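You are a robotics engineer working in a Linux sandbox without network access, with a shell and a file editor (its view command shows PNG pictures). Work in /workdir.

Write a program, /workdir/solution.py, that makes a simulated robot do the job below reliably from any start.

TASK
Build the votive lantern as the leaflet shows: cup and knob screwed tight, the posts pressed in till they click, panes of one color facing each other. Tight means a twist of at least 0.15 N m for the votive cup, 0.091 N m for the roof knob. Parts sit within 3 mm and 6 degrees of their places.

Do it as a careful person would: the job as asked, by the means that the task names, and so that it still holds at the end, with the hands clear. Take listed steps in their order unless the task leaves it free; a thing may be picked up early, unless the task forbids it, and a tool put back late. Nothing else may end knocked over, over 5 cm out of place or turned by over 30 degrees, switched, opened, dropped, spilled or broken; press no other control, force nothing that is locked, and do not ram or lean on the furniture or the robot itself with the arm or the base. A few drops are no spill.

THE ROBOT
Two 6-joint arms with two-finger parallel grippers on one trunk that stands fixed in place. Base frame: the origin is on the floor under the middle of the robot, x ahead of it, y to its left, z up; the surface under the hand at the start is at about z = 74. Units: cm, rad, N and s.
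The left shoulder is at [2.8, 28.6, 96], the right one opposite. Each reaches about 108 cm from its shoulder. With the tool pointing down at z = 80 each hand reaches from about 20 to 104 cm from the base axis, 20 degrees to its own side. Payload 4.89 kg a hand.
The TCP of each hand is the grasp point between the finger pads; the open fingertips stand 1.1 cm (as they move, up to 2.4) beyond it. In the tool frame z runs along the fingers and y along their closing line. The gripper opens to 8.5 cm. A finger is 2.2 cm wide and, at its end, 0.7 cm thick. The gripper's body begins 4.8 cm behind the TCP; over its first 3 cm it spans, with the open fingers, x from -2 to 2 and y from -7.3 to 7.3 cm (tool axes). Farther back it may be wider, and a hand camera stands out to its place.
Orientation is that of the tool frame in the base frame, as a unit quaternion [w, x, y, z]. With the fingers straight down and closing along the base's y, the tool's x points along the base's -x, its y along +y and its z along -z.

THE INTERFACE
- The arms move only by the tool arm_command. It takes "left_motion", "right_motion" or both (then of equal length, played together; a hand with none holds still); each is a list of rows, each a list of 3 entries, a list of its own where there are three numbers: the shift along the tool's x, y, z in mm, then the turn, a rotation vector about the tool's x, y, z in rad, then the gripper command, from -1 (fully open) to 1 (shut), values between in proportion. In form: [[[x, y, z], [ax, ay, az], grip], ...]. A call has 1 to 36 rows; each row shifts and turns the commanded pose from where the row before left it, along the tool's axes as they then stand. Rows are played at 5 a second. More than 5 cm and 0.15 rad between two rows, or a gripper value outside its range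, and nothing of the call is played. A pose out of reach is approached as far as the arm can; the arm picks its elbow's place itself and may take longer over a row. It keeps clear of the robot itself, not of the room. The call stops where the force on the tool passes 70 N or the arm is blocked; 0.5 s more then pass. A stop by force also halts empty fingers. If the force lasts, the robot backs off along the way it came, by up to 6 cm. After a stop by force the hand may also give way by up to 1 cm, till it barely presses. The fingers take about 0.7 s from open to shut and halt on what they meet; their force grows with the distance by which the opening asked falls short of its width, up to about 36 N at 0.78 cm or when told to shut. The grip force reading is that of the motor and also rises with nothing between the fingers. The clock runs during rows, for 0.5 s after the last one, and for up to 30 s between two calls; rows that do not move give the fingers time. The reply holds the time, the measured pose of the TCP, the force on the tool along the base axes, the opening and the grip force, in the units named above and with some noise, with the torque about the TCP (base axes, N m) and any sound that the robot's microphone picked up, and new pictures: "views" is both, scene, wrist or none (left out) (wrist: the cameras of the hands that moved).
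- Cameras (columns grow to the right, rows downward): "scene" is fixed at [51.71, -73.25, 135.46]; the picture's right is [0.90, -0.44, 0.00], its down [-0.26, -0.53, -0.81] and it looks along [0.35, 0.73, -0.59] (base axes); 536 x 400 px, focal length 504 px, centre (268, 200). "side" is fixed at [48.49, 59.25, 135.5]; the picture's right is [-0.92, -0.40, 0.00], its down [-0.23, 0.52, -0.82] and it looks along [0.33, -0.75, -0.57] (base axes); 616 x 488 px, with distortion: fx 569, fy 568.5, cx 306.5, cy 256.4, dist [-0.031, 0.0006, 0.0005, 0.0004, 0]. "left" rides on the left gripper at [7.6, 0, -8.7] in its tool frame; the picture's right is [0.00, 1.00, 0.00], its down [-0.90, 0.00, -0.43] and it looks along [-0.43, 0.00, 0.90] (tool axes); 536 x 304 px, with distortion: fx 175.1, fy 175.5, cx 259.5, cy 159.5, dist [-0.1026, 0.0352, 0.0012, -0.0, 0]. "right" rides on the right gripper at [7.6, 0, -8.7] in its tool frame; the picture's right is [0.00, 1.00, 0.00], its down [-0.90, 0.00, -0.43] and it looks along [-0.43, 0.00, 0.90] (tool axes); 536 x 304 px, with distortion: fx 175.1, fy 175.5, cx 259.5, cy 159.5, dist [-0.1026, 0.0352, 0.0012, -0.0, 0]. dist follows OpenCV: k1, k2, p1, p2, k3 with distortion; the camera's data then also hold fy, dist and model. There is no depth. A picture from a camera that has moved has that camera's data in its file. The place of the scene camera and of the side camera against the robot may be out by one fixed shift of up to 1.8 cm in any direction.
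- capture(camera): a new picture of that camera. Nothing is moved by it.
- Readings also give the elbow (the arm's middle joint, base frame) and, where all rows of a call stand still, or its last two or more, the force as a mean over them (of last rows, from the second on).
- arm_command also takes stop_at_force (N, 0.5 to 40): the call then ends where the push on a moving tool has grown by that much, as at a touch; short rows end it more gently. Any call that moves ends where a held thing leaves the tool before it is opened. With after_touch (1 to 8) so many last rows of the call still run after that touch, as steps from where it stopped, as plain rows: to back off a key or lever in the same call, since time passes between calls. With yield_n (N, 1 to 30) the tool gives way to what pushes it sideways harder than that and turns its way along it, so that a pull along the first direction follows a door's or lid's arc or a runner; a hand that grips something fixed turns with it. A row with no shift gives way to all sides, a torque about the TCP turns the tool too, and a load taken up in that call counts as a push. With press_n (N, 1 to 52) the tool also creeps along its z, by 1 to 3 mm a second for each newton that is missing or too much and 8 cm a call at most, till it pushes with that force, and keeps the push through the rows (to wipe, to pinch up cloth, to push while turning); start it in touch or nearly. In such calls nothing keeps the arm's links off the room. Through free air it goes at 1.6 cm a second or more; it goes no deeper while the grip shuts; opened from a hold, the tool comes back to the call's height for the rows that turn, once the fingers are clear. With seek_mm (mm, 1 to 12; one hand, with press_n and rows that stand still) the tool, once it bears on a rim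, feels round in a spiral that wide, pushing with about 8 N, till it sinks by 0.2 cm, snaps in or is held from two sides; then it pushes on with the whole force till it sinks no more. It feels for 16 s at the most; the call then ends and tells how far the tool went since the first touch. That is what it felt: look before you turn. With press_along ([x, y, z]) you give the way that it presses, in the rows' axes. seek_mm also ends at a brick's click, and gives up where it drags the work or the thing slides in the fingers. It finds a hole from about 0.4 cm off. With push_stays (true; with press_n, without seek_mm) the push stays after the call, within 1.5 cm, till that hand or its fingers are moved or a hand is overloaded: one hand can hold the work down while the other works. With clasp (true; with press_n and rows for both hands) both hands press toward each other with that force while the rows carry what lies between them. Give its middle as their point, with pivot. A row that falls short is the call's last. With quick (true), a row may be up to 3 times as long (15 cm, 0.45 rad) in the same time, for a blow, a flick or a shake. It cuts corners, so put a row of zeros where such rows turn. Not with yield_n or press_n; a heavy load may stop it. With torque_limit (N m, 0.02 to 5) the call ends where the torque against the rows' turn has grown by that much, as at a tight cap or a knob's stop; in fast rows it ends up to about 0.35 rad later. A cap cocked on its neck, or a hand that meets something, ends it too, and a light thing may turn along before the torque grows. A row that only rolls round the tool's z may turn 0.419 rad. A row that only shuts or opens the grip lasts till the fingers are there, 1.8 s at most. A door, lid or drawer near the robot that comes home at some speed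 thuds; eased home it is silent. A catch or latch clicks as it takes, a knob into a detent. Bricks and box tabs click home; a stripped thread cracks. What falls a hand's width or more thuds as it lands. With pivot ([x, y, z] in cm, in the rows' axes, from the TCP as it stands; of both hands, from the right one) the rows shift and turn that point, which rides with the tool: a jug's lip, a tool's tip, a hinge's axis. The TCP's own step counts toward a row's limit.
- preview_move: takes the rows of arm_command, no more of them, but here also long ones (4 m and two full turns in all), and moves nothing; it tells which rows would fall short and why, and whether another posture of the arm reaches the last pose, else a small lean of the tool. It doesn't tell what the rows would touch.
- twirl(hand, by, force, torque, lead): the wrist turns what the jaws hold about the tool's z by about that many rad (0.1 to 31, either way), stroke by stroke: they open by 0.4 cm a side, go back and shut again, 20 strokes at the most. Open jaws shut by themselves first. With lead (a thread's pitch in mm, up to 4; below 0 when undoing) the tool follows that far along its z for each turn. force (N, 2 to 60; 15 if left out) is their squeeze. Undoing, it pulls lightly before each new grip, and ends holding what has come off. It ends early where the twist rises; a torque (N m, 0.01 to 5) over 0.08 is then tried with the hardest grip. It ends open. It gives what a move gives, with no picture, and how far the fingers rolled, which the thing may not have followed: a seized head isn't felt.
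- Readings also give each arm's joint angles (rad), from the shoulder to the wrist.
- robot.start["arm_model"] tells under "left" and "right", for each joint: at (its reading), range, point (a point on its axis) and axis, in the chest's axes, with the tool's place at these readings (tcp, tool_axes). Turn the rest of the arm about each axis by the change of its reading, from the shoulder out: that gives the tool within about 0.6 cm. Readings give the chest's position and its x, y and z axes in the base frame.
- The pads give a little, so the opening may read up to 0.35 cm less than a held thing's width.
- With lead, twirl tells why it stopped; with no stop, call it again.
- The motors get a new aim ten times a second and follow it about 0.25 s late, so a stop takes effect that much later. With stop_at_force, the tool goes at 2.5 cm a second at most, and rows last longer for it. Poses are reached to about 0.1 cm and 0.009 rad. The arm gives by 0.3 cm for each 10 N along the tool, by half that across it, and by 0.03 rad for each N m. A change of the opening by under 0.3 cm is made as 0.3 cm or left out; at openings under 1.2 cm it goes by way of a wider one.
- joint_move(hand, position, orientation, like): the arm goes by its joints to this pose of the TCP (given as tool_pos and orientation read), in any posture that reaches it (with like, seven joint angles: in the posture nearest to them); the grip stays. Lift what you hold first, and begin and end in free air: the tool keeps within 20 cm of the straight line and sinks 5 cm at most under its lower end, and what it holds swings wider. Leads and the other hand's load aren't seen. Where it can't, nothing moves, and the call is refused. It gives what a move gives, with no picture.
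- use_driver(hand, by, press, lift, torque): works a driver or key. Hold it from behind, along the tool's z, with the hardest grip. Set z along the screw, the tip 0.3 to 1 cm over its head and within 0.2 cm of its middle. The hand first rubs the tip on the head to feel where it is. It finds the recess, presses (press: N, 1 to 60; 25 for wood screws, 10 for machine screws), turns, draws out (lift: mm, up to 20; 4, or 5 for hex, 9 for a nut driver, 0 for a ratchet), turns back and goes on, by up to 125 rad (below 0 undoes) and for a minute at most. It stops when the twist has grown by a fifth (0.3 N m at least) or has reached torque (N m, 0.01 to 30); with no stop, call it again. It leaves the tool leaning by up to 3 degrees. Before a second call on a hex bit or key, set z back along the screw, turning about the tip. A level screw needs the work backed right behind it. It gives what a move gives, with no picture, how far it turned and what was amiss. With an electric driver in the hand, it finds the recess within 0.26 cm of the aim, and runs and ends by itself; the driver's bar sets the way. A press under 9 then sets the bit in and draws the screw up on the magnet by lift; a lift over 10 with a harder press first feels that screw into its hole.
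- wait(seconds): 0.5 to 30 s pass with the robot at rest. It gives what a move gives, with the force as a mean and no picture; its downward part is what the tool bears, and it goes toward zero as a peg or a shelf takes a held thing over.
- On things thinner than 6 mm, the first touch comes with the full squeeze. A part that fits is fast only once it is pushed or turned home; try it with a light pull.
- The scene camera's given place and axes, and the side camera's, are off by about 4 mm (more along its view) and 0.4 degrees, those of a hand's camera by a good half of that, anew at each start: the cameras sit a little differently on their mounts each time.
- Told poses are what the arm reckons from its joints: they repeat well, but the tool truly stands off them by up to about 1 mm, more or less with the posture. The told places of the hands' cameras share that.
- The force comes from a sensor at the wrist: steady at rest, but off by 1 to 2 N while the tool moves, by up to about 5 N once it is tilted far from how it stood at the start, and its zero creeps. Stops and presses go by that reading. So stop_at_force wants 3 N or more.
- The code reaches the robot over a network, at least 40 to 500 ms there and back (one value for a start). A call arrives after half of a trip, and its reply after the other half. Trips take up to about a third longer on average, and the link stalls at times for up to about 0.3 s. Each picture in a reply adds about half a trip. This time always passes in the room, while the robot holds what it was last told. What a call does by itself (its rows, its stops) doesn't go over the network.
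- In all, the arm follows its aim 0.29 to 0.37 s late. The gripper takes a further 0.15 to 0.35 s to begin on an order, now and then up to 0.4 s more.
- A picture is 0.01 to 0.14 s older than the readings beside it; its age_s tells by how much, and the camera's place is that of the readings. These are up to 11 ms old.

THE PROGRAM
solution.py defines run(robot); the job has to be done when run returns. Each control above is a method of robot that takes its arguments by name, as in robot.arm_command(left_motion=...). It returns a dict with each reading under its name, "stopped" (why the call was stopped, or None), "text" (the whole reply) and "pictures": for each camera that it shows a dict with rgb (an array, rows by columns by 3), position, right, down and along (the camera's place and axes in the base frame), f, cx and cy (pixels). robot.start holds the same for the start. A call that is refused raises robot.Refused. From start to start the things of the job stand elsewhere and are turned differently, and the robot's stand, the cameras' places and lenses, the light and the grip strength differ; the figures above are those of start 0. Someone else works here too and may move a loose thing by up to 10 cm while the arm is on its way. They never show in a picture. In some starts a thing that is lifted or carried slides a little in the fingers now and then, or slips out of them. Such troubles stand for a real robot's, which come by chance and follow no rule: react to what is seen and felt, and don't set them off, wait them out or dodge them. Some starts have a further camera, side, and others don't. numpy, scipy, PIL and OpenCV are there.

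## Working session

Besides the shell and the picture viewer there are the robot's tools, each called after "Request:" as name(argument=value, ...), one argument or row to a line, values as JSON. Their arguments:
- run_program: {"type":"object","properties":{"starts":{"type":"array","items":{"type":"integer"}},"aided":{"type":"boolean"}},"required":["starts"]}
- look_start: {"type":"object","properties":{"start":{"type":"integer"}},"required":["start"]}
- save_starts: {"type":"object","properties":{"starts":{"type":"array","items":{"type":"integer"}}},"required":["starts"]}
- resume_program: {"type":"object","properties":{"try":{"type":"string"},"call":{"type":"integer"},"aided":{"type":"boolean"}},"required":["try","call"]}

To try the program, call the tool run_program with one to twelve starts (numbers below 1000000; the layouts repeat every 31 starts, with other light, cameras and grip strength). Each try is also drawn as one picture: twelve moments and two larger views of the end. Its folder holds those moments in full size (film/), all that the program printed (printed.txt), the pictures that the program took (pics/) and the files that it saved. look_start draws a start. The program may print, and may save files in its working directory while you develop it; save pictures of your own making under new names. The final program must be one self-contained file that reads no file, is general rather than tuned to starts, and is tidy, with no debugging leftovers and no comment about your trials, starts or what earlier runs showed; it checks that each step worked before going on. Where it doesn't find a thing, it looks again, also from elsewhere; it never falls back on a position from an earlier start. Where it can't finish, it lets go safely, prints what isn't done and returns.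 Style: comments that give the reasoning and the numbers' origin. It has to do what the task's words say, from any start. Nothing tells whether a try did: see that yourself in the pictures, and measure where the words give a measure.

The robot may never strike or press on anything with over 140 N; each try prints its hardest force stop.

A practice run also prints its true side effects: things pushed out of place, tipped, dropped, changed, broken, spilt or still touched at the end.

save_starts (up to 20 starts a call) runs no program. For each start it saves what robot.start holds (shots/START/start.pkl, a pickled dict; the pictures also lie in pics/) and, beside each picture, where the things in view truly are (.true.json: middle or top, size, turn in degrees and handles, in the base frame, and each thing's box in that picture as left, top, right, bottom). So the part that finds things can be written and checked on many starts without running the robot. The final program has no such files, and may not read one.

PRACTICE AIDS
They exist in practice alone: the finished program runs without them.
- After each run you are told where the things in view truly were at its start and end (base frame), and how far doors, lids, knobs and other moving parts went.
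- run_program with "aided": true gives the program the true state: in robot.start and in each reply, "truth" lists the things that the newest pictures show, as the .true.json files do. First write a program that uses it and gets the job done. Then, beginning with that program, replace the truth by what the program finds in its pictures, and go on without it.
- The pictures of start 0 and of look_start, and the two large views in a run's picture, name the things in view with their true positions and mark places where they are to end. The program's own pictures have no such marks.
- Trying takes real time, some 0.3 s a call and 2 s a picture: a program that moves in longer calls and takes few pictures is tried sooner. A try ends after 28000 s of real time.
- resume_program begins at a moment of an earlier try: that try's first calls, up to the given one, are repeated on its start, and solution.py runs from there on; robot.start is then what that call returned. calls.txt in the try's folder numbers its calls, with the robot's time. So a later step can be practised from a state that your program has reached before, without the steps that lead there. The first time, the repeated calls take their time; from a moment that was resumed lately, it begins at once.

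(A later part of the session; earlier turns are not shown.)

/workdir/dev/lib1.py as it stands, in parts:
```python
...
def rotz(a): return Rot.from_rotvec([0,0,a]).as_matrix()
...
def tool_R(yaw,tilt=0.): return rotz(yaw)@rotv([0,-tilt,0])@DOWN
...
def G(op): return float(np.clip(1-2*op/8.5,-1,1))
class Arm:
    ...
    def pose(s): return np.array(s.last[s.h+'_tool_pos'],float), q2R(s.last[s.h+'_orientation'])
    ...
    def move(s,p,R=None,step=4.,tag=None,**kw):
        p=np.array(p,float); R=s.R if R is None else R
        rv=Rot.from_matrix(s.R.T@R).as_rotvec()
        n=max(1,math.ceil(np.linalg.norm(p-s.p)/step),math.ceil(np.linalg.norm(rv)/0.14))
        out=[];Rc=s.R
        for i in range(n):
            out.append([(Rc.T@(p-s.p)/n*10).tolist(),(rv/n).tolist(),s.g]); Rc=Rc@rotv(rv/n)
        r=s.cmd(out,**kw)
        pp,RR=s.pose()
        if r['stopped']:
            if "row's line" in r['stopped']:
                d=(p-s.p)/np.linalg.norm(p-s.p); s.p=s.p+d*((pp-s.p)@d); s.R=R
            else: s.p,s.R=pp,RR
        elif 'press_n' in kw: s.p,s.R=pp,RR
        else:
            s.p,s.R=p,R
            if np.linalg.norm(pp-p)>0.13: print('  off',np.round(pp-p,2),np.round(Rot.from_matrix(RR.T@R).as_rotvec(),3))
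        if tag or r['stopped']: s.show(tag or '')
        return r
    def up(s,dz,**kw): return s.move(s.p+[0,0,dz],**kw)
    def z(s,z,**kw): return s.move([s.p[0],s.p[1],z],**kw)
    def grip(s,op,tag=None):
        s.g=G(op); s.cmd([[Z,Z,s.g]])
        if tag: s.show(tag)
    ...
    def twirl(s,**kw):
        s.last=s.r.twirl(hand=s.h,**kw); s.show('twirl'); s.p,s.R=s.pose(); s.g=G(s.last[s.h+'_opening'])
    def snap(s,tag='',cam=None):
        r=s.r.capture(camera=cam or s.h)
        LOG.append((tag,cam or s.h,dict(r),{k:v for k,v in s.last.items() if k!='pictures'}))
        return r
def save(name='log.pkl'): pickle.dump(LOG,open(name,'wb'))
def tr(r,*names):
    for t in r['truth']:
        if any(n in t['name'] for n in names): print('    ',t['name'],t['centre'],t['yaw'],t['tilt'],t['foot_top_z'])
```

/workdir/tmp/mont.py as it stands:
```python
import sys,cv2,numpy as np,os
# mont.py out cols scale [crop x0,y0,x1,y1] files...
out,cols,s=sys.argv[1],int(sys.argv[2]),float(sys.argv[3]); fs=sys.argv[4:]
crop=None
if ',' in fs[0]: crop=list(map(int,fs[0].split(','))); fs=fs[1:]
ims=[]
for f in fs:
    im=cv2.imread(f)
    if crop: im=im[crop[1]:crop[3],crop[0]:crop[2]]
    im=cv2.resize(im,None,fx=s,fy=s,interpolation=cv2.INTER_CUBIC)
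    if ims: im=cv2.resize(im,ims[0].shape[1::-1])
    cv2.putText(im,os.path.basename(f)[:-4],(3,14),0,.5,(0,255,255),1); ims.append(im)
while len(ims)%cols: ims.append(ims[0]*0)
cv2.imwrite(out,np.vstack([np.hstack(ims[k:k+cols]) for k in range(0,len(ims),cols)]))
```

View /workdir/tmp/a.png

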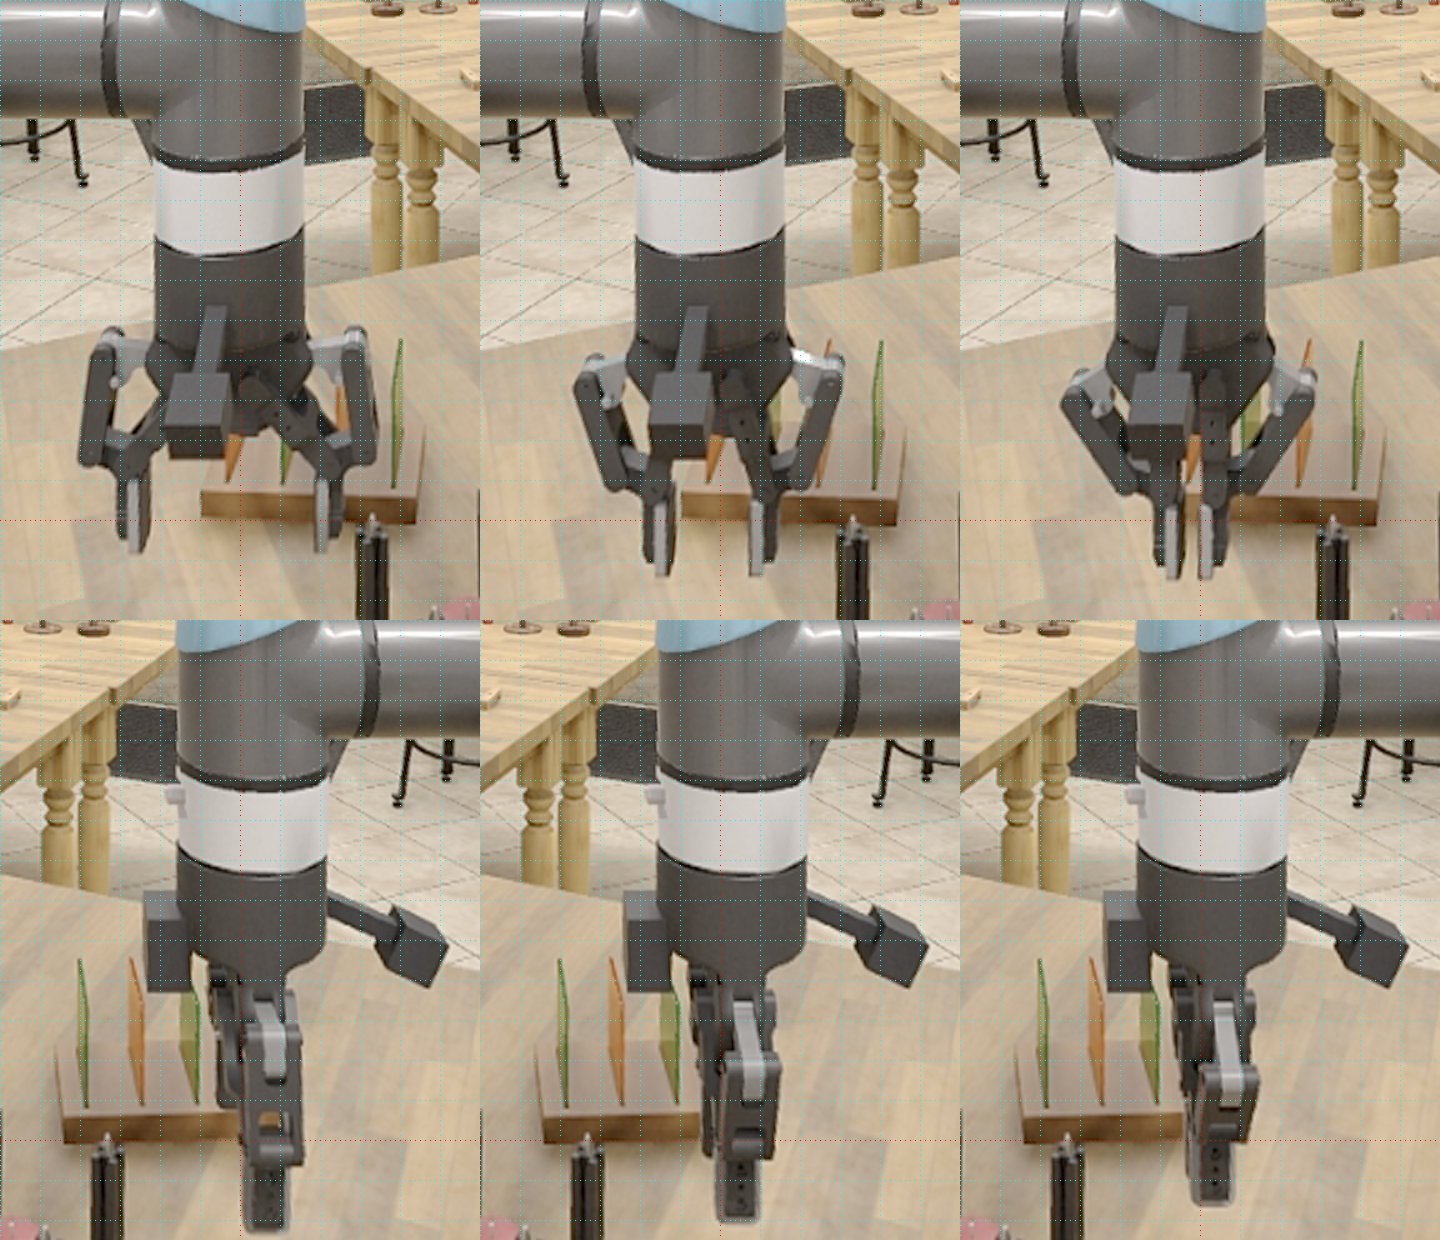

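View /workdir/tmp/b.png

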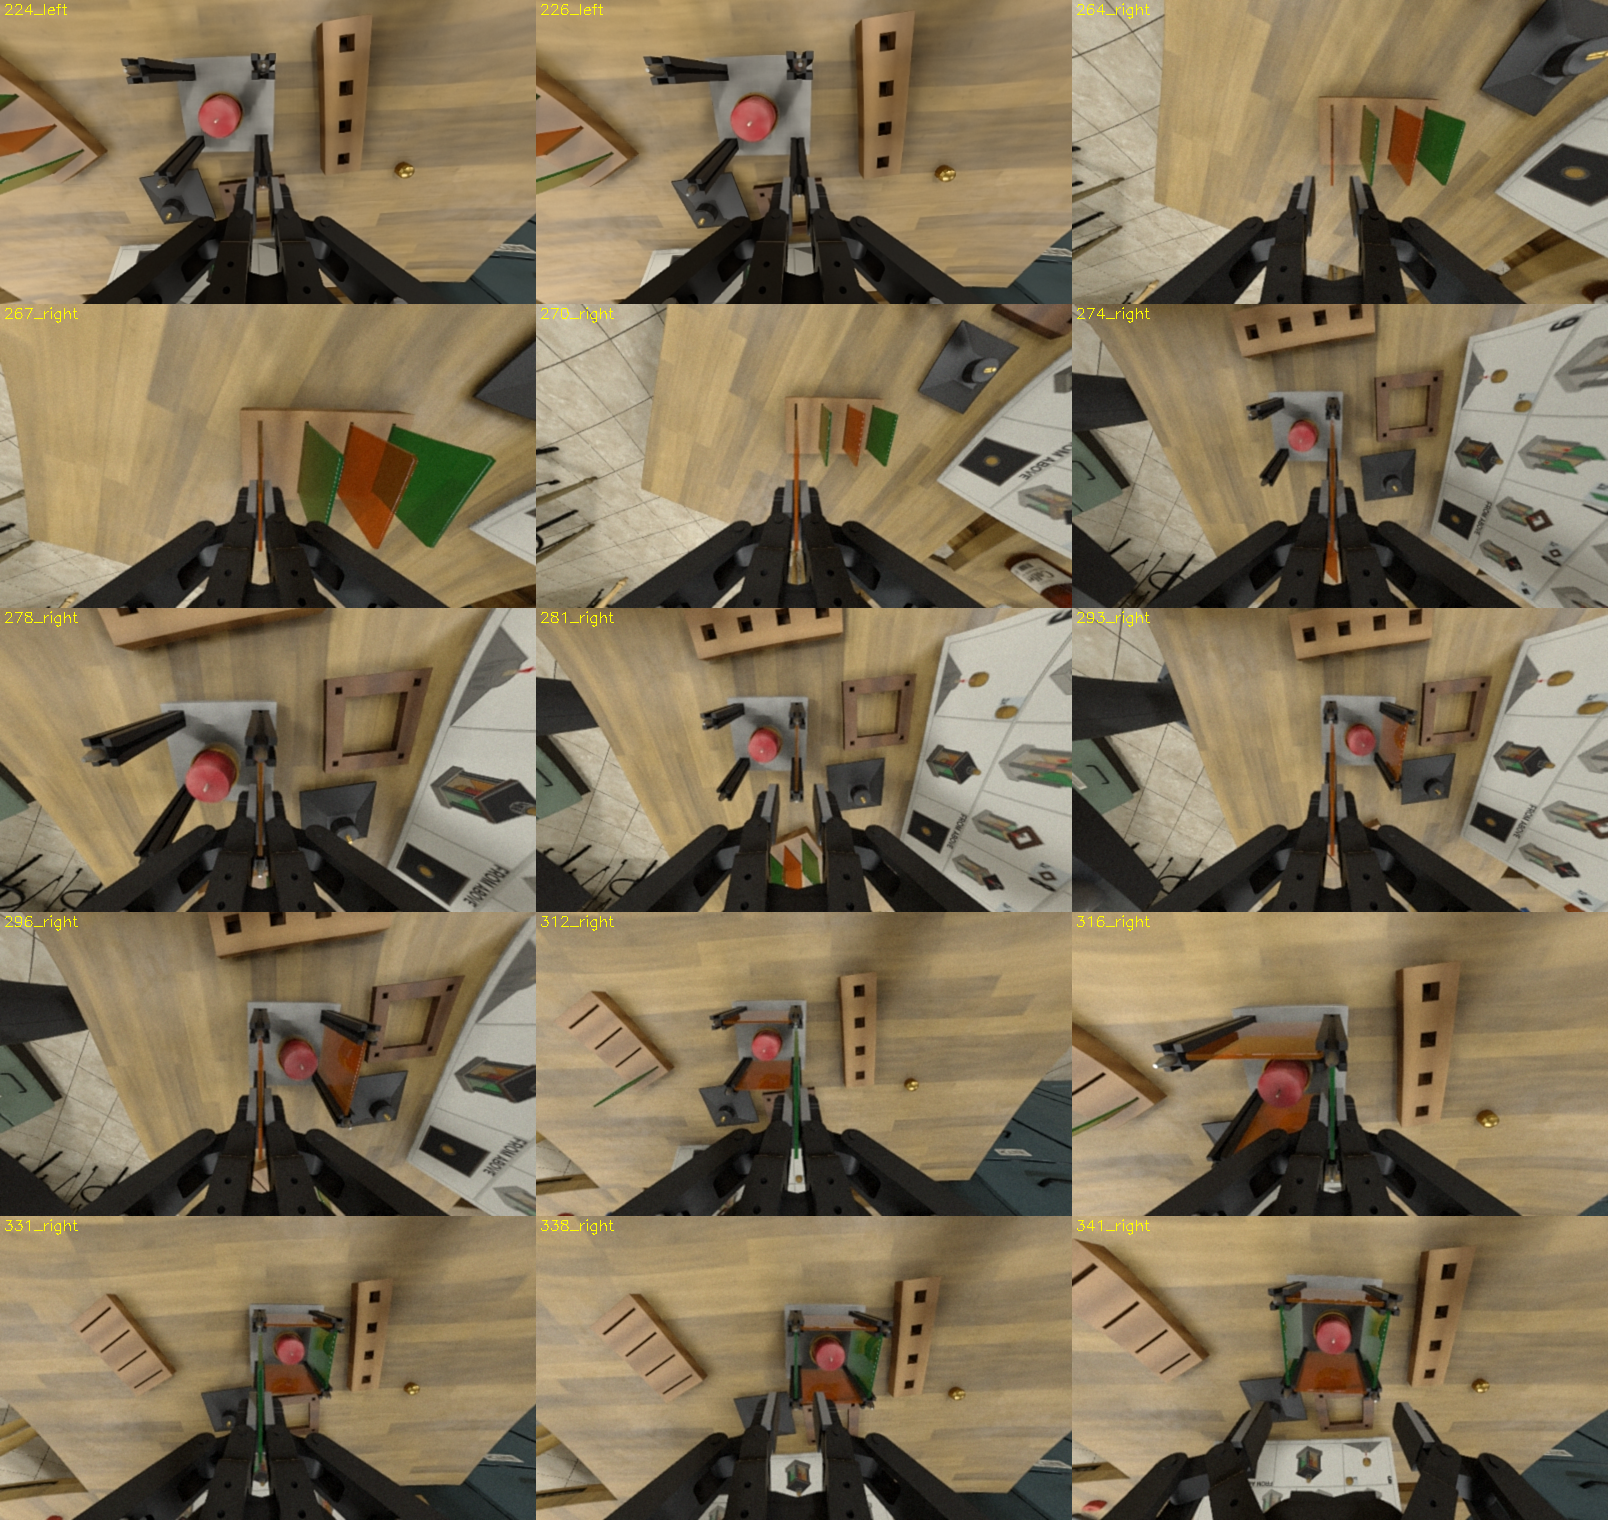

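```bash
cd /workdir; cat > dev/ex6.py <<'E'
def turn(A,p,y0,y1,t0,t1):
    p0=A.p.copy(); n=4
    for i in range(1,n+1): A.move(p0+(np.array(p)-p0)*i/n,tool_R(y0+(y1-y0)*i/n,t0+(t1-t0)*i/n))
def run(robot):
    L=Arm(robot,'left'); R=Arm(robot,'right')
    B=np.array([79.52,-5.2,77]); by=np.radians(-2.7)
    fy=np.radians(5); T=0.45
    turn(R,[80,-15,100],0,fy+np.pi,0,-T)
    F=np.array([97.2,-2.6,74.0])
    Rg=tool_R(fy+np.pi,-T)
    off=rotz(fy)@[0.3,-4.55,0.63]-2.33*Rg[:,2]
    R.grip(4.0)
    R.move(F+off+[-4,0,20],Rg); R.move(F+off+[0,0,6],Rg); R.snap('frame'); R.move(F+off,step=2,stop_at_force=5); R.grip(0,'frame'); R.snap('frame'); R.up(4,step=1,tag='lift'); tr(R.snap('frame'),'frame')
    R.up(12); 
    Q=rotz(by-fy)
    R.move(B+[0,0,13]+Q@off,Q@Rg); tr(R.snap('frameover'),'frame'); R.snap('frameover','side')
    R.move(B+[0,0,9]+Q@off,step=.3,stop_at_force=5,tag='touch'); print('frame bottom',R.pose()[0]-Q@off); R.snap('framein')
    R.grip(4.0); R.up(6); tr(R.snap('frame'),'frame','base'); R.snap('','side')
    ry=np.radians(7); Rg=tool_R(ry+np.pi,-T)
    F=np.array([94.9,-16.3,74.0]); off=rotz(ry)@[0.3,0,3.9]-2.25*Rg[:,2]
    R.grip(5.5); R.move([F[0],F[1],R.p[2]],Rg); R.move(F+off+[0,0,6],Rg); R.snap('roof');  R.move(F+off-[0,0,1],step=.5,stop_at_force=4,tag='roof touch'); print('tip corner z',(R.pose()[0]+2.0*Rg[:,2])[2]-.48)
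    R.move(F+off)
    R.grip(0,'roof'); R.snap('roof'); R.up(4,step=1,tag='lift'); tr(R.snap('roof'),'roof'); R.up(12); R.snap('roof','scene')
    Q=rotz(by-ry)
    R.move(B+[0,0,13]+Q@off,Q@Rg); tr(R.snap('roofover'),'roof'); R.snap('roofover','side')
    L.grip(8.5); L.move([70,14,90],tool_R(-1.2,1.0)); L.snap('roofunder'); L.move([70,14,100],tool_R(-1.2,0.5));L.move([70,25,100],tool_R(0))
    R.move(B+[0,0,9]+Q@off,step=.3,stop_at_force=5,tag='touch'); print('roof bottom',R.pose()[0]-Q@off); R.snap('roofin')
    R.grip(5.5); R.up(6); tr(R.snap('roof'),'roof','frame','base'); 
    turn(R,[55,-40,105],by+np.pi,0,-T,0)
    L.grip(5); L.move([91.3,23,92],tool_R(0)); L.z(80); L.snap('knob'); L.z(76.5,step=2); L.grip(0,'knob'); L.snap('knob'); L.z(80,tag='lift'); L.move([80,15,97]); L.snap('knob')
    L.move([B[0],B[1],96],tool_R(0)); L.snap('knobover'); L.z(92,step=.3,stop_at_force=4,tag='touch'); L.snap('knobon'); tr(L.snap('','side'),'knob','roof')
    for i in range(3):
        L.twirl(by=15,force=20,torque=0.13,lead=1.0); tr(L.snap('','side'),'knob','roof','base')
        if L.last['stopped']: break
    L.up(3); L.move([60,30,100],tool_R(0)); tr(L.snap('','side'),'knob','roof','base','frame')
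    save()
E
cat dev/lib1.py dev/ex6.py > solution.py
```

```text
(no output)
```

Request:
resume_program(
  try="007_start0",
  call=308,
  aided=true,
)

```text
start 0: the program ran to its end; ended at 567 s after 72 calls; force stops 0; side effects: none; picture: runs/008_start0/film.png
truly, at the start (base frame, cm): lantern base middle [79.6, -5.2, 76.0], turned 177.0 degrees; votive candle middle [78.7, -18.8, 76.1], turned -48.0 degrees; orange glass pane middle [74.1, -37.8, 79.3], turned -63.0 degrees; green glass pane middle [78.0, -35.8, 79.3], turned -63.0 degrees; orange glass pane middle [81.9, -33.8, 79.3], turned -63.0 degrees; green glass pane middle [85.9, -31.8, 79.3], turned -63.0 degrees; lantern top frame middle [97.2, -2.6, 74.6], turned -85.0 degrees; lantern roof middle [94.9, -16.3, 76.8], turned -83.0 degrees; votive cup middle [83.2, 25.4, 75.7], turned 41.0 degrees; lantern post middle [72.8, 9.3, 80.5], turned 6.0 degrees; lantern post middle [77.8, 9.9, 80.5], turned 6.0 degrees; lantern post middle [82.7, 10.4, 80.5], turned 6.0 degrees; lantern post middle [87.7, 11.0, 80.5], turned 6.0 degrees; roof knob middle [91.3, 23.0, 75.0], turned -152.0 degrees; lantern post holder middle [80.3, 10.2, 75.2], turned 6.0 degrees
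truly, at the end (base frame, cm): lantern base middle [79.5, -5.2, 76.0], turned 177.0 degrees; votive candle middle [79.5, -5.2, 80.8], turned -48.0 degrees; orange glass pane middle [83.8, -5.4, 81.7], turned -93.0 degrees; green glass pane middle [79.7, -0.9, 81.7], turned -3.0 degrees; orange glass pane middle [75.3, -5.0, 81.7], turned -93.0 degrees; green glass pane middle [79.3, -9.5, 81.7], turned -3.0 degrees; lantern top frame middle [79.5, -5.2, 87.3], turned -93.0 degrees; lantern roof middle [94.9, -16.3, 76.8], turned -83.0 degrees; votive cup middle [79.5, -5.2, 78.7], turned 46.0 degrees; lantern post middle [83.6, -9.7, 81.8], turned -3.0 degrees; lantern post middle [75.1, -9.3, 81.8], turned -2.0 degrees; lantern post middle [84.0, -1.1, 81.8], turned -3.0 degrees; lantern post middle [75.4, -0.7, 81.8], turned -3.0 degrees; roof knob middle [79.1, -6.5, 84.0], turned 39.0 degrees; lantern post holder middle [80.3, 10.2, 75.2], turned 6.0 degrees; glass pane holder middle [80.0, -34.8, 75.1], turned -63.0 degrees
0.021  0.004 -0.044]
  off [-3.36  1.48 -0.04] [ 0.021  0.004 -0.044]
roof touch t 489.9 [90.87, -14.9, 78.89] F [-1.4, 0.1, 0.1] T [0.01, -0.14, 0.0] op 5.48 0.1 []
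tip corner z 76.60910579529464
  off [-3.37  1.46 -0.09] [ 0.021  0.004 -0.044]
roof t 492.6 [90.87, -14.92, 79.86] F [-1.5, 0.2, -0.8] T [0.0, -0.21, -0.02] op 0.0 26.5 []
  off [-3.39  1.46 -0.03] [ 0.021  0.004 -0.044]
lift t 494.2 [90.84, -14.92, 83.9] F [-0.8, 0.4, 0.0] T [-0.04, -0.07, -0.03] op 0.0 26.8 []
     lantern roof [94.9, -16.3, 76.8] -83.0 0 [74.0, 79.7]
     roof knob [91.3, 23.0, 75.0] -152.0 0 [74.0, 76.1]
  off [-3.35  1.48 -0.04] [ 0.021  0.004 -0.044]
  off [-2.82  2.13  0.04] [ 0.021 -0.    -0.04 ]
     lantern roof [94.9, -16.3, 76.8] -83.0 0 [74.0, 79.7]
     roof knob [91.3, 23.0, 75.0] -152.0 0 [74.0, 76.1]
  off [-2.81  2.18 -0.05] [ 0.021  0.002 -0.04 ]
touch t 510.6 [76.03, -2.99, 91.88] F [-1.5, 0.7, -0.2] T [-0.07, -0.18, -0.02] op 0.0 26.7 []
roof bottom [76.70791904 -3.02196985 85.95399402]
  off [-2.76  2.14  0.  ] [ 0.021  0.002 -0.04 ]
     lantern base [79.5, -5.2, 76.0] 177.0 0 [74.0, 78.0]
     lantern top frame [79.5, -5.2, 87.3] -93.0 0 [86.7, 87.9]
     lantern roof [94.9, -16.3, 76.8] -83.0 0 [74.0, 79.7]
     roof knob [91.3, 23.0, 75.0] -152.0 0 [74.0, 76.1]
  off [-3.08  2.42  0.01] [ 0.019  0.003 -0.038]
  off [-3.46  2.71  0.03] [ 0.013 -0.001 -0.049]
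  off [-3.93  3.02  0.1 ] [ 0.009 -0.004 -0.042]
  off [-4.24  3.33  0.15] [ 0.002 -0.002 -0.046]
knob t 529.6 [91.38, 23.03, 76.53] F [-0.5, -1.0, 0.2] T [0.11, -0.07, -0.01] op 2.61 35.9 []
lift t 530.6 [91.37, 23.05, 80.01] F [-0.6, -0.9, -0.5] T [0.11, -0.08, -0.02] op 2.61 36.1 []
  off [0.06 0.16 0.06] [ 0.002  0.    -0.004]
touch t 540.3 [79.51, -5.14, 92.0] F [-0.4, -0.7, 0.1] T [0.09, -0.04, -0.02] op 2.55 36.9 []
     lantern roof [94.9, -16.3, 76.8] -83.0 0 [74.0, 79.7]
     roof knob [79.4, -5.2, 90.5] -152.0 0 [89.4, 91.5]
twirl t 562.7 [79.56, -5.18, 91.6] F [-0.4, -1.0, 0.3] T [0.13, -0.03, -0.01] op 0.0 28.9 ['fingers rolled: 2.967', 'strokes: 2', 'stopped: the grip shut on nothing']
     lantern base [79.5, -5.2, 76.0] 177.0 0 [74.0, 78.0]
     lantern roof [94.9, -16.3, 76.8] -83.0 0 [74.0, 79.7]
     roof knob [79.1, -6.5, 84.0] 39.0 0 [82.9, 85.0]
     lantern base [79.5, -5.2, 76.0] 177.0 0 [74.0, 78.0]
     lantern top frame [79.5, -5.2, 87.3] -93.0 0 [86.7, 87.9]
     lantern roof [94.9, -16.3, 76.8] -83.0 0 [74.0, 79.7]
     roof knob [79.1, -6.5, 84.0] 39.0 0 [82.9, 85.0]
```

```bash
cd /workdir; D=$(ls -d runs/* | tail -1); cat $D/printed.txt | cut -c1-230; tail -1 $D/calls.txt;  ls $D/pics | grep png | tr '\n' ' '; python3 tmp/mont.py tmp/b.png 3 1 $(ls $D/pics/*{left,right}.png | sort)
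```

```text
  off [-0.05  0.04 -0.25] [0.005 0.004 0.004]
  off [-0.14 -0.01 -0.13] [0.005 0.002 0.004]
  off [-0.11 -0.05 -0.14] [0.005 0.002 0.004]
frame t 470.4 [96.79, -7.25, 76.69] F [-1.7, 1.4, 2.4] T [-0.05, -0.22, -0.02] op 2.09 36.1 []
  off [-0.12 -0.06 -0.21] [0.005 0.002 0.004]
lift t 472.0 [96.77, -7.25, 80.52] F [-0.8, 0.7, -0.1] T [-0.11, -0.05, -0.05] op 2.09 35.5 []
     lantern top frame [97.1, -2.6, 78.4] -85.0 0 [77.8, 79.1]
  off [-0.06  0.   -0.2 ] [0.005 0.002 0.004]
  off [-0.13 -0.05 -0.15] [0.003 0.002 0.001]
     lantern top frame [79.5, -5.2, 90.5] -93.0 0 [89.9, 91.1]
touch t 478.9 [78.52, -9.76, 89.38] F [-1.2, 0.2, 0.4] T [-0.01, -0.2, 0.01] op 2.09 35.6 ["stopped in row 14 (right hand): the force on the tool changed by as much as was asked; the commanded pose now lies on the row's line, as f
frame bottom [79.447012   -5.24866009 86.65195825]
     lantern base [79.5, -5.2, 76.0] 177.0 0 [74.0, 78.0]
     lantern top frame [79.5, -5.2, 87.3] -93.0 0 [86.7, 87.9]
  off [-3.31  1.47 -0.04] [ 0.021  0.006 -0.042]
  off [-3.29  1.42 -0.02] [ 0.021  0.004 -0.044]
  off [-3.36  1.48 -0.04] [ 0.021  0.004 -0.044]
roof touch t 489.9 [90.87, -14.9, 78.89] F [-1.4, 0.1, 0.1] T [0.01, -0.14, 0.0] op 5.48 0.1 []
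tip corner z 76.60910579529464
  off [-3.37  1.46 -0.09] [ 0.021  0.004 -0.044]
roof t 492.6 [90.87, -14.92, 79.86] F [-1.5, 0.2, -0.8] T [0.0, -0.21, -0.02] op 0.0 26.5 []
  off [-3.39  1.46 -0.03] [ 0.021  0.004 -0.044]
lift t 494.2 [90.84, -14.92, 83.9] F [-0.8, 0.4, 0.0] T [-0.04, -0.07, -0.03] op 0.0 26.8 []
     lantern roof [94.9, -16.3, 76.8] -83.0 0 [74.0, 79.7]
     roof knob [91.3, 23.0, 75.0] -152.0 0 [74.0, 76.1]
  off [-3.35  1.48 -0.04] [ 0.021  0.004 -0.044]
  off [-2.82  2.13  0.04] [ 0.021 -0.    -0.04 ]
     lantern roof [94.9, -16.3, 76.8] -83.0 0 [74.0, 79.7]
     roof knob [91.3, 23.0, 75.0] -152.0 0 [74.0, 76.1]
  off [-2.81  2.18 -0.05] [ 0.021  0.002 -0.04 ]
touch t 510.6 [76.03, -2.99, 91.88] F [-1.5, 0.7, -0.2] T [-0.07, -0.18, -0.02] op 0.0 26.7 []
roof bottom [76.70791904 -3.02196985 85.95399402]
  off [-2.76  2.14  0.  ] [ 0.021  0.002 -0.04 ]
     lantern base [79.5, -5.2, 76.0] 177.0 0 [74.0, 78.0]
     lantern top frame [79.5, -5.2, 87.3] -93.0 0 [86.7, 87.9]
     lantern roof [94.9, -16.3, 76.8] -83.0 0 [74.0, 79.7]
     roof knob [91.3, 23.0, 75.0] -152.0 0 [74.0, 76.1]
  off [-3.08  2.42  0.01] [ 0.019  0.003 -0.038]
  off [-3.46  2.71  0.03] [ 0.013 -0.001 -0.049]
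  off [-3.93  3.02  0.1 ] [ 0.009 -0.004 -0.042]
  off [-4.24  3.33  0.15] [ 0.002 -0.002 -0.046]
knob t 529.6 [91.38, 23.03, 76.53] F [-0.5, -1.0, 0.2] T [0.11, -0.07, -0.01] op 2.61 35.9 []
lift t 530.6 [91.37, 23.05, 80.01] F [-0.6, -0.9, -0.5] T [0.11, -0.08, -0.02] op 2.61 36.1 []
  off [0.06 0.16 0.06] [ 0.002  0.    -0.004]
touch t 540.3 [79.51, -5.14, 92.0] F [-0.4, -0.7, 0.1] T [0.09, -0.04, -0.02] op 2.55 36.9 []
     lantern roof [94.9, -16.3, 76.8] -83.0 0 [74.0, 79.7]
     roof knob [79.4, -5.2, 90.5] -152.0 0 [89.4, 91.5]
twirl t 562.7 [79.56, -5.18, 91.6] F [-0.4, -1.0, 0.3] T [0.13, -0.03, -0.01] op 0.0 28.9 ['fingers rolled: 2.967', 'strokes: 2', 'stopped: the grip shut on nothing']
     lantern base [79.5, -5.2, 76.0] 177.0 0 [74.0, 78.0]
     lantern roof [94.9, -16.3, 76.8] -83.0 0 [74.0, 79.7]
     roof knob [79.1, -6.5, 84.0] 39.0 0 [82.9, 85.0]
     lantern base [79.5, -5.2, 76.0] 177.0 0 [74.0, 78.0]
     lantern top frame [79.5, -5.2, 87.3] -93.0 0 [86.7, 87.9]
     lantern roof [94.9, -16.3, 76.8] -83.0 0 [74.0, 79.7]
     roof knob [79.1, -6.5, 84.0] 39.0 0 [82.9, 85.0]
380 566.8 s capture
345_side.png 353_right.png 357_right.png 359_right.png 362_right.png 363_side.png 365_right.png 368_right.png 369_side.png 373_right.png 377_right.png 380_right.png 382_scene.png 384_right.png 385_side.png 388_left.png 392_right.png 395_right.png 404_left.png 407_left.png 410_left.png 412_left.png 414_left.png 415_side.png 418_side.png 421_side.png 
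```

```bash
cd /workdir; sed -n 20,32p runs/008_start0/calls.txt; grep -n " 48[0-9]\.\| 479" runs/008_start0/calls.txt; sed -i "s/print('  off',np.round(pp-p,2),np.round(Rot.from_matrix(RR.T@R).as_rotvec(),3))/print('  off',np.round(pp-p,2),np.round(Rot.from_matrix(RR.T@R).as_rotvec(),3)); np.linalg.norm(pp-p)>0.4 and s.show('   ')/" dev/lib1.py
cat > dev/ex7.py <<'E'
def turn(A,p,y0,y1,t0,t1):
    p0=A.p.copy(); n=4
    for i in range(1,n+1): A.move(p0+(np.array(p)-p0)*i/n,tool_R(y0+(y1-y0)*i/n,t0+(t1-t0)*i/n))
def run(robot):
    L=Arm(robot,'left'); R=Arm(robot,'right'); R.g=G(4)
    B=np.array([79.52,-5.2,77]); by=np.radians(-2.7); T=0.45
    ry=np.radians(7); Rg=tool_R(ry+np.pi,-T)
    R.move([94.9,-16.3,95],Rg); print(R.last['text']); print(R.last.keys()); R.p,R.R=R.pose()
    R.move([108,-16.3,105],tool_R(ry+2.8,-T)); print(R.last['text']);  R.p,R.R=R.pose()
    Rg=tool_R(ry+2.8,-T)
    F=np.array([94.9,-16.3,74.0]); off=rotz(ry+2.8)@[-0.3,0,3.9]-2.25*Rg[:,2]
    R.grip(5.5); R.move([F[0],F[1],95],Rg); R.move(F+off+[0,0,6],Rg); R.snap('roof');  R.move(F+off-[0,0,1.5],step=.5,stop_at_force=4,tag='roof touch'); print('tip corner z',(R.pose()[0]+2.0*Rg[:,2])[2]-.48)
    R.move(F+off)
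    R.grip(0,'roof'); R.snap('roof'); R.up(4,step=1,tag='lift'); tr(R.snap('roof'),'roof'); R.up(12); R.snap('roof','scene')
    Q=rotz(by-ry)
    R.move(B+[0,0,13]+Q@off,Q@Rg); tr(R.snap('roofover'),'roof'); R.snap('roofover','side')
    L.grip(8.5); L.move([72,16,100],tool_R(-1.2,0.6)); L.move([74,10,92],tool_R(-1.2,0.6)); L.snap('roofunder'); L.move([70,14,100],tool_R(-1.2,0.5));L.move([70,25,100],tool_R(0))
    R.move(B+[0,0,9]+Q@off,step=.3,stop_at_force=5,tag='touch'); print('roof bottom',R.pose()[0]-Q@off); R.snap('roofin')
    R.grip(5.5); R.up(6); tr(R.snap('roof'),'roof','frame','base'); 
    turn(R,[55,-40,105],by+2.8,0,-T,0)
    L.grip(5); L.move([91.3,23,92],tool_R(0)); L.z(80); L.snap('knob'); L.z(76.5,step=2); L.grip(0,'knob'); L.snap('knob'); L.z(80,tag='lift'); L.move([80,15,97]); L.snap('knob')
    L.move([B[0],B[1],96.5],tool_R(0)); L.snap('knobover'); L.z(92,step=.3,stop_at_force=4,tag='touch'); L.snap('knobon'); tr(L.snap('','side'),'knob','roof')
    for i in range(3):
        L.twirl(by=15,force=20,torque=0.13,lead=1.0); tr(L.snap('','side'),'knob','roof','base')
        if L.last['stopped']: break
    L.up(3); L.move([60,30,100],tool_R(0)); tr(L.snap('','side'),'knob','roof','base','frame')
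    save()
E
cat dev/lib1.py dev/ex7.py > solution.py
```

```text
20 20.9 s arm_command
21 22.2 s arm_command
22 23.6 s arm_command
23 24.5 s arm_command
24 25.4 s arm_command
25 26.4 s arm_command
26 27.3 s arm_command
27 28.9 s arm_command
28 28.9 s capture
29 30.3 s arm_command
30 30.4 s capture
31 32.0 s arm_command
32 32.1 s capture
327:327 479.0 s capture
328:328 480.4 s arm_command
329:329 481.6 s arm_command
330:330 481.6 s capture
331:331 481.8 s capture
332:332 483.1 s arm_command
333:333 484.9 s arm_command
334:334 486.2 s arm_command
335:335 486.3 s capture
336:336 489.9 s arm_command
```

Request:
resume_program(
  try="008_start0",
  call=332,
  aided=true,
)

```text
start 0: the program ran to its end; ended at 702 s after 56 calls; force stops 0; side effects: none; picture: runs/009_start0/film.png
truly, at the start (base frame, cm): lantern base middle [79.6, -5.2, 76.0], turned 177.0 degrees; votive candle middle [78.7, -18.8, 76.1], turned -48.0 degrees; orange glass pane middle [74.1, -37.8, 79.3], turned -63.0 degrees; green glass pane middle [78.0, -35.8, 79.3], turned -63.0 degrees; orange glass pane middle [81.9, -33.8, 79.3], turned -63.0 degrees; green glass pane middle [85.9, -31.8, 79.3], turned -63.0 degrees; lantern top frame middle [97.2, -2.6, 74.6], turned -85.0 degrees; lantern roof middle [94.9, -16.3, 76.8], turned -83.0 degrees; votive cup middle [83.2, 25.4, 75.7], turned 41.0 degrees; lantern post middle [72.8, 9.3, 80.5], turned 6.0 degrees; lantern post middle [77.8, 9.9, 80.5], turned 6.0 degrees; lantern post middle [82.7, 10.4, 80.5], turned 6.0 degrees; lantern post middle [87.7, 11.0, 80.5], turned 6.0 degrees; roof knob middle [91.3, 23.0, 75.0], turned -152.0 degrees; lantern post holder middle [80.3, 10.2, 75.2], turned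 6.0 degrees
truly, at the end (base frame, cm): lantern base middle [79.5, -5.2, 76.0], turned 177.0 degrees; orange glass pane middle [75.3, -5.0, 81.7], turned -93.0 degrees; green glass pane middle [79.3, -9.5, 81.7], turned -3.0 degrees; lantern top frame middle [79.5, -5.2, 87.3], turned -92.0 degrees; lantern roof middle [79.5, -5.2, 90.1], turned -91.0 degrees; lantern post middle [83.6, -9.7, 81.8], turned -3.0 degrees; lantern post middle [75.1, -9.3, 81.8], turned -2.0 degrees; lantern post middle [84.0, -1.1, 81.8], turned -3.0 degrees; lantern post middle [75.4, -0.7, 81.8], turned -3.0 degrees; roof knob middle [79.5, -5.2, 93.0], turned -148.0 degrees; lantern post holder middle [80.3, 10.2, 75.2], turned 6.0 degrees; glass pane holder middle [80.0, -34.8, 75.1], turned -63.0 degrees
rn roof [79.4, -5.1, 92.8] -93.0 0 [89.9, 95.7]
     roof knob [91.3, 23.0, 75.0] -152.0 0 [74.0, 76.1]
touch t 516.3 [78.96, -5.0, 93.15] F [-1.5, 0.6, 0.5] T [-0.04, -0.26, -0.01] op 3.39 35.8 ["stopped in row 12 (right hand): the force on the tool changed by as much as was asked; the commanded pose now lies on the row's line, as far along as the tool got"]
roof bottom [79.58804094 -5.25721755 87.22399402]
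     lantern base [79.5, -5.2, 76.0] 177.0 0 [74.0, 78.0]
     lantern top frame [79.5, -5.2, 87.3] -93.0 0 [86.7, 87.9]
     lantern roof [79.5, -5.2, 90.1] -93.0 0 [87.2, 92.9]
     roof knob [91.3, 23.0, 75.0] -152.0 0 [74.0, 76.1]
  off [ 0.1  -0.11  0.01] [0.    0.004 0.002]
  off [ 0.01 -0.01  0.17] [ 0.     0.004 -0.002]
knob t 533.7 [91.31, 22.99, 76.61] F [-0.2, -0.9, 0.6] T [0.09, -0.03, -0.01] op 2.55 35.7 []
lift t 534.8 [91.3, 22.98, 80.08] F [-0.4, -0.8, -0.3] T [0.1, -0.04, -0.02] op 2.55 35.8 []
touch t 540.9 [79.46, -5.23, 95.16] F [-0.4, -1.0, 1.0] T [0.13, -0.05, 0.0] op 2.55 36.0 ["stopped in row 7 (left hand): the force on the tool changed by as much as was asked; the commanded pose now lies on the row's line, as far along as the tool got"]
     lantern roof [79.4, -5.3, 90.1] -92.0 0 [87.2, 92.9]
     roof knob [79.4, -5.3, 93.6] -152.0 0 [92.5, 94.6]
twirl t 595.6 [79.46, -5.21, 95.01] F [0.0, -0.7, 0.2] T [0.09, 0.01, -0.01] op 3.89 0.0 ['fingers rolled: 14.992', 'strokes: 6']
     lantern base [79.5, -5.2, 76.0] 177.0 0 [74.0, 78.0]
     lantern roof [79.5, -5.2, 90.1] -93.0 0 [87.2, 92.9]
     roof knob [79.5, -5.2, 93.3] 70.0 0 [92.3, 94.4]
twirl t 658.2 [79.48, -5.14, 94.84] F [0.0, -1.1, 0.3] T [0.14, 0.01, -0.02] op 3.89 0.1 ['fingers rolled: 14.992', 'strokes: 6']
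     lantern base [79.5, -5.2, 76.0] 177.0 0 [74.0, 78.0]
     lantern roof [79.4, -5.2, 90.1] -93.0 0 [87.2, 92.9]
     roof knob [79.4, -5.2, 93.1] -67.0 0 [92.1, 94.1]
twirl t 697.1 [79.57, -5.07, 94.81] F [-1.1, -0.6, 0.4] T [0.08, -0.14, -0.02] op 3.89 0.1 ['fingers rolled: 6.72', 'strokes: 4', 'stopped: the twist at the wrist rose to the torque asked for']
     lantern base [79.5, -5.2, 76.0] 177.0 0 [74.0, 78.0]
     lantern roof [79.5, -5.2, 90.1] -91.0 0 [87.2, 92.9]
     roof knob [79.5, -5.2, 93.0] -148.0 0 [92.0, 94.0]
     lantern base [79.5, -5.2, 76.0] 177.0 0 [74.0, 78.0]
     lantern top frame [79.5, -5.2, 87.3] -92.0 0 [86.7, 87.9]
     lantern roof [79.5, -5.2, 90.1] -91.0 0 [87.2, 92.9]
     roof knob [79.5, -5.2, 93.0] -148.0 0 [92.0, 94.0]
```

```bash
cd /workdir; D=$(ls -d runs/* | tail -1); cat $D/printed.txt | grep -v "^left_\|^chest"| cut -c1-330; tail -1 $D/calls.txt;  ls $D/pics | grep png | tr '\n' ' '; python3 tmp/mont.py tmp/b.png 3 1 $(ls runs/008_start0/pics/{353,357,359,362,365,368}_right.png $D/pics/*{left,right}.png | sort)
```

```text
  off [-3.22  1.38  0.1 ] [ 0.018  0.004 -0.04 ]
    t 484.9 [91.68, -14.92, 95.1] F [-1.5, 0.6, 0.6] T [-0.07, -0.13, -0.04] op 4.0 0.1 ['right hand out of reach, approached as far as the arm can: row 5 (row 5: joint 6 at its end (1 is at the shoulder); short by 3.6 cm and 0.052 rad)']
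t: 484.9
right_tool_pos: [91.68, -14.92, 95.1]
right_orientation: [-0.009, 0.974, 0.038, 0.221]
right_contact_force: [-1.5, 0.6, 0.6]
right_ft_torque: [-0.07, -0.13, -0.04]
right_opening: 4.0
right_finger_force: 0.1
right_joint angles: [0.168, 0.853, 0.0, 1.012, 2.311, 1.609, -3.061]
right_elbow: [37.39, -36.0, 123.99]
right hand out of reach, approached as far as the arm can: row 5 (row 5: joint 6 at its end (1 is at the shoulder); short by 3.6 cm and 0.052 rad)
right joints allow a turn about the tool's z of: [6.109, 0.0]
dict_keys(['stopped', 'text', 't', 'left_tool_pos', 'left_orientation', 'left_contact_force', 'left_ft_torque', 'left_opening', 'left_finger_force', 'left_joint angles', 'left_elbow', 'right_tool_pos', 'right_orientation', 'right_contact_force', 'right_ft_torque', 'right_opening', 'right_finger_force', 'right_joint angles', 'rig
  off [-7.16  0.6  -4.21] [-0.053 -0.003  0.111]
    t 486.3 [100.84, -15.7, 100.79] F [-1.1, 0.3, -0.5] T [-0.02, -0.15, -0.01] op 4.0 0.0 ['right hand out of reach, approached as far as the arm can: row 3 (row 3: joint 3 at its end (1 is at the shoulder); short by 0.6 cm and 0.0 rad)']
t: 486.3
right_tool_pos: [100.84, -15.7, 100.79]
right_orientation: [0.011, 0.973, -0.047, 0.224]
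right_contact_force: [-1.1, 0.3, -0.5]
right_ft_torque: [-0.02, -0.15, -0.01]
right_opening: 4.0
right_finger_force: 0.0
right_joint angles: [0.162, 1.265, 0.0, 0.059, 1.763, 1.682, -2.908]
right_elbow: [45.9, -34.79, 108.81]
right hand out of reach, approached as far as the arm can: row 3 (row 3: joint 3 at its end (1 is at the shoulder); short by 0.6 cm and 0.0 rad)
right joints allow a turn about the tool's z of: [5.934, 0.0]
roof touch t 494.7 [94.33, -16.21, 78.7] F [-1.1, 0.2, 0.9] T [-0.08, -0.11, 0.0] op 5.51 0.3 ["stopped in row 15 (right hand): the force on the tool changed by as much as was asked; the commanded pose now lies on the row's line, as far along as the tool got"]
tip corner z 76.41910579529464
roof t 497.8 [94.34, -16.23, 79.93] F [-1.9, 1.0, -0.3] T [-0.08, -0.18, -0.03] op 3.39 36.0 []
lift t 499.5 [94.3, -16.22, 83.85] F [-2.1, 0.0, -2.1] T [0.0, -0.26, 0.02] op 3.39 35.4 []
     lantern roof [94.9, -16.3, 80.8] -84.0 0 [77.9, 83.6]
     roof knob [91.3, 23.0, 75.0] -152.0 0 [74.0, 76.1]
     lantern roof [79.4, -5.1, 92.8] -93.0 0 [89.9, 95.7]
     roof knob [91.3, 23.0, 75.0] -152.0 0 [74.0, 76.1]
touch t 516.3 [78.96, -5.0, 93.15] F [-1.5, 0.6, 0.5] T [-0.04, -0.26, -0.01] op 3.39 35.8 ["stopped in row 12 (right hand): the force on the tool changed by as much as was asked; the commanded pose now lies on the row's line, as far along as the tool got"]
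roof bottom [79.58804094 -5.25721755 87.22399402]
     lantern base [79.5, -5.2, 76.0] 177.0 0 [74.0, 78.0]
     lantern top frame [79.5, -5.2, 87.3] -93.0 0 [86.7, 87.9]
     lantern roof [79.5, -5.2, 90.1] -93.0 0 [87.2, 92.9]
     roof knob [91.3, 23.0, 75.0] -152.0 0 [74.0, 76.1]
  off [ 0.1  -0.11  0.01] [0.    0.004 0.002]
  off [ 0.01 -0.01  0.17] [ 0.     0.004 -0.002]
knob t 533.7 [91.31, 22.99, 76.61] F [-0.2, -0.9, 0.6] T [0.09, -0.03, -0.01] op 2.55 35.7 []
lift t 534.8 [91.3, 22.98, 80.08] F [-0.4, -0.8, -0.3] T [0.1, -0.04, -0.02] op 2.55 35.8 []
touch t 540.9 [79.46, -5.23, 95.16] F [-0.4, -1.0, 1.0] T [0.13, -0.05, 0.0] op 2.55 36.0 ["stopped in row 7 (left hand): the force on the tool changed by as much as was asked; the commanded pose now lies on the row's line, as far along as the tool got"]
     lantern roof [79.4, -5.3, 90.1] -92.0 0 [87.2, 92.9]
     roof knob [79.4, -5.3, 93.6] -152.0 0 [92.5, 94.6]
twirl t 595.6 [79.46, -5.21, 95.01] F [0.0, -0.7, 0.2] T [0.09, 0.01, -0.01] op 3.89 0.0 ['fingers rolled: 14.992', 'strokes: 6']
     lantern base [79.5, -5.2, 76.0] 177.0 0 [74.0, 78.0]
     lantern roof [79.5, -5.2, 90.1] -93.0 0 [87.2, 92.9]
     roof knob [79.5, -5.2, 93.3] 70.0 0 [92.3, 94.4]
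twirl t 658.2 [79.48, -5.14, 94.84] F [0.0, -1.1, 0.3] T [0.14, 0.01, -0.02] op 3.89 0.1 ['fingers rolled: 14.992', 'strokes: 6']
     lantern base [79.5, -5.2, 76.0] 177.0 0 [74.0, 78.0]
     lantern roof [79.4, -5.2, 90.1] -93.0 0 [87.2, 92.9]
     roof knob [79.4, -5.2, 93.1] -67.0 0 [92.1, 94.1]
twirl t 697.1 [79.57, -5.07, 94.81] F [-1.1, -0.6, 0.4] T [0.08, -0.14, -0.02] op 3.89 0.1 ['fingers rolled: 6.72', 'strokes: 4', 'stopped: the twist at the wrist rose to the torque asked for']
     lantern base [79.5, -5.2, 76.0] 177.0 0 [74.0, 78.0]
     lantern roof [79.5, -5.2, 90.1] -91.0 0 [87.2, 92.9]
     roof knob [79.5, -5.2, 93.0] -148.0 0 [92.0, 94.0]
     lantern base [79.5, -5.2, 76.0] 177.0 0 [74.0, 78.0]
     lantern top frame [79.5, -5.2, 87.3] -92.0 0 [86.7, 87.9]
     lantern roof [79.5, -5.2, 90.1] -91.0 0 [87.2, 92.9]
     roof knob [79.5, -5.2, 93.0] -148.0 0 [92.0, 94.0]
388 702.0 s capture
378_right.png 382_right.png 384_right.png 386_scene.png 388_right.png 389_side.png 393_left.png 397_right.png 400_right.png 409_left.png 412_left.png 415_left.png 417_left.png 419_left.png 420_side.png 423_side.png 426_side.png 429_side.png 432_side.png 
```

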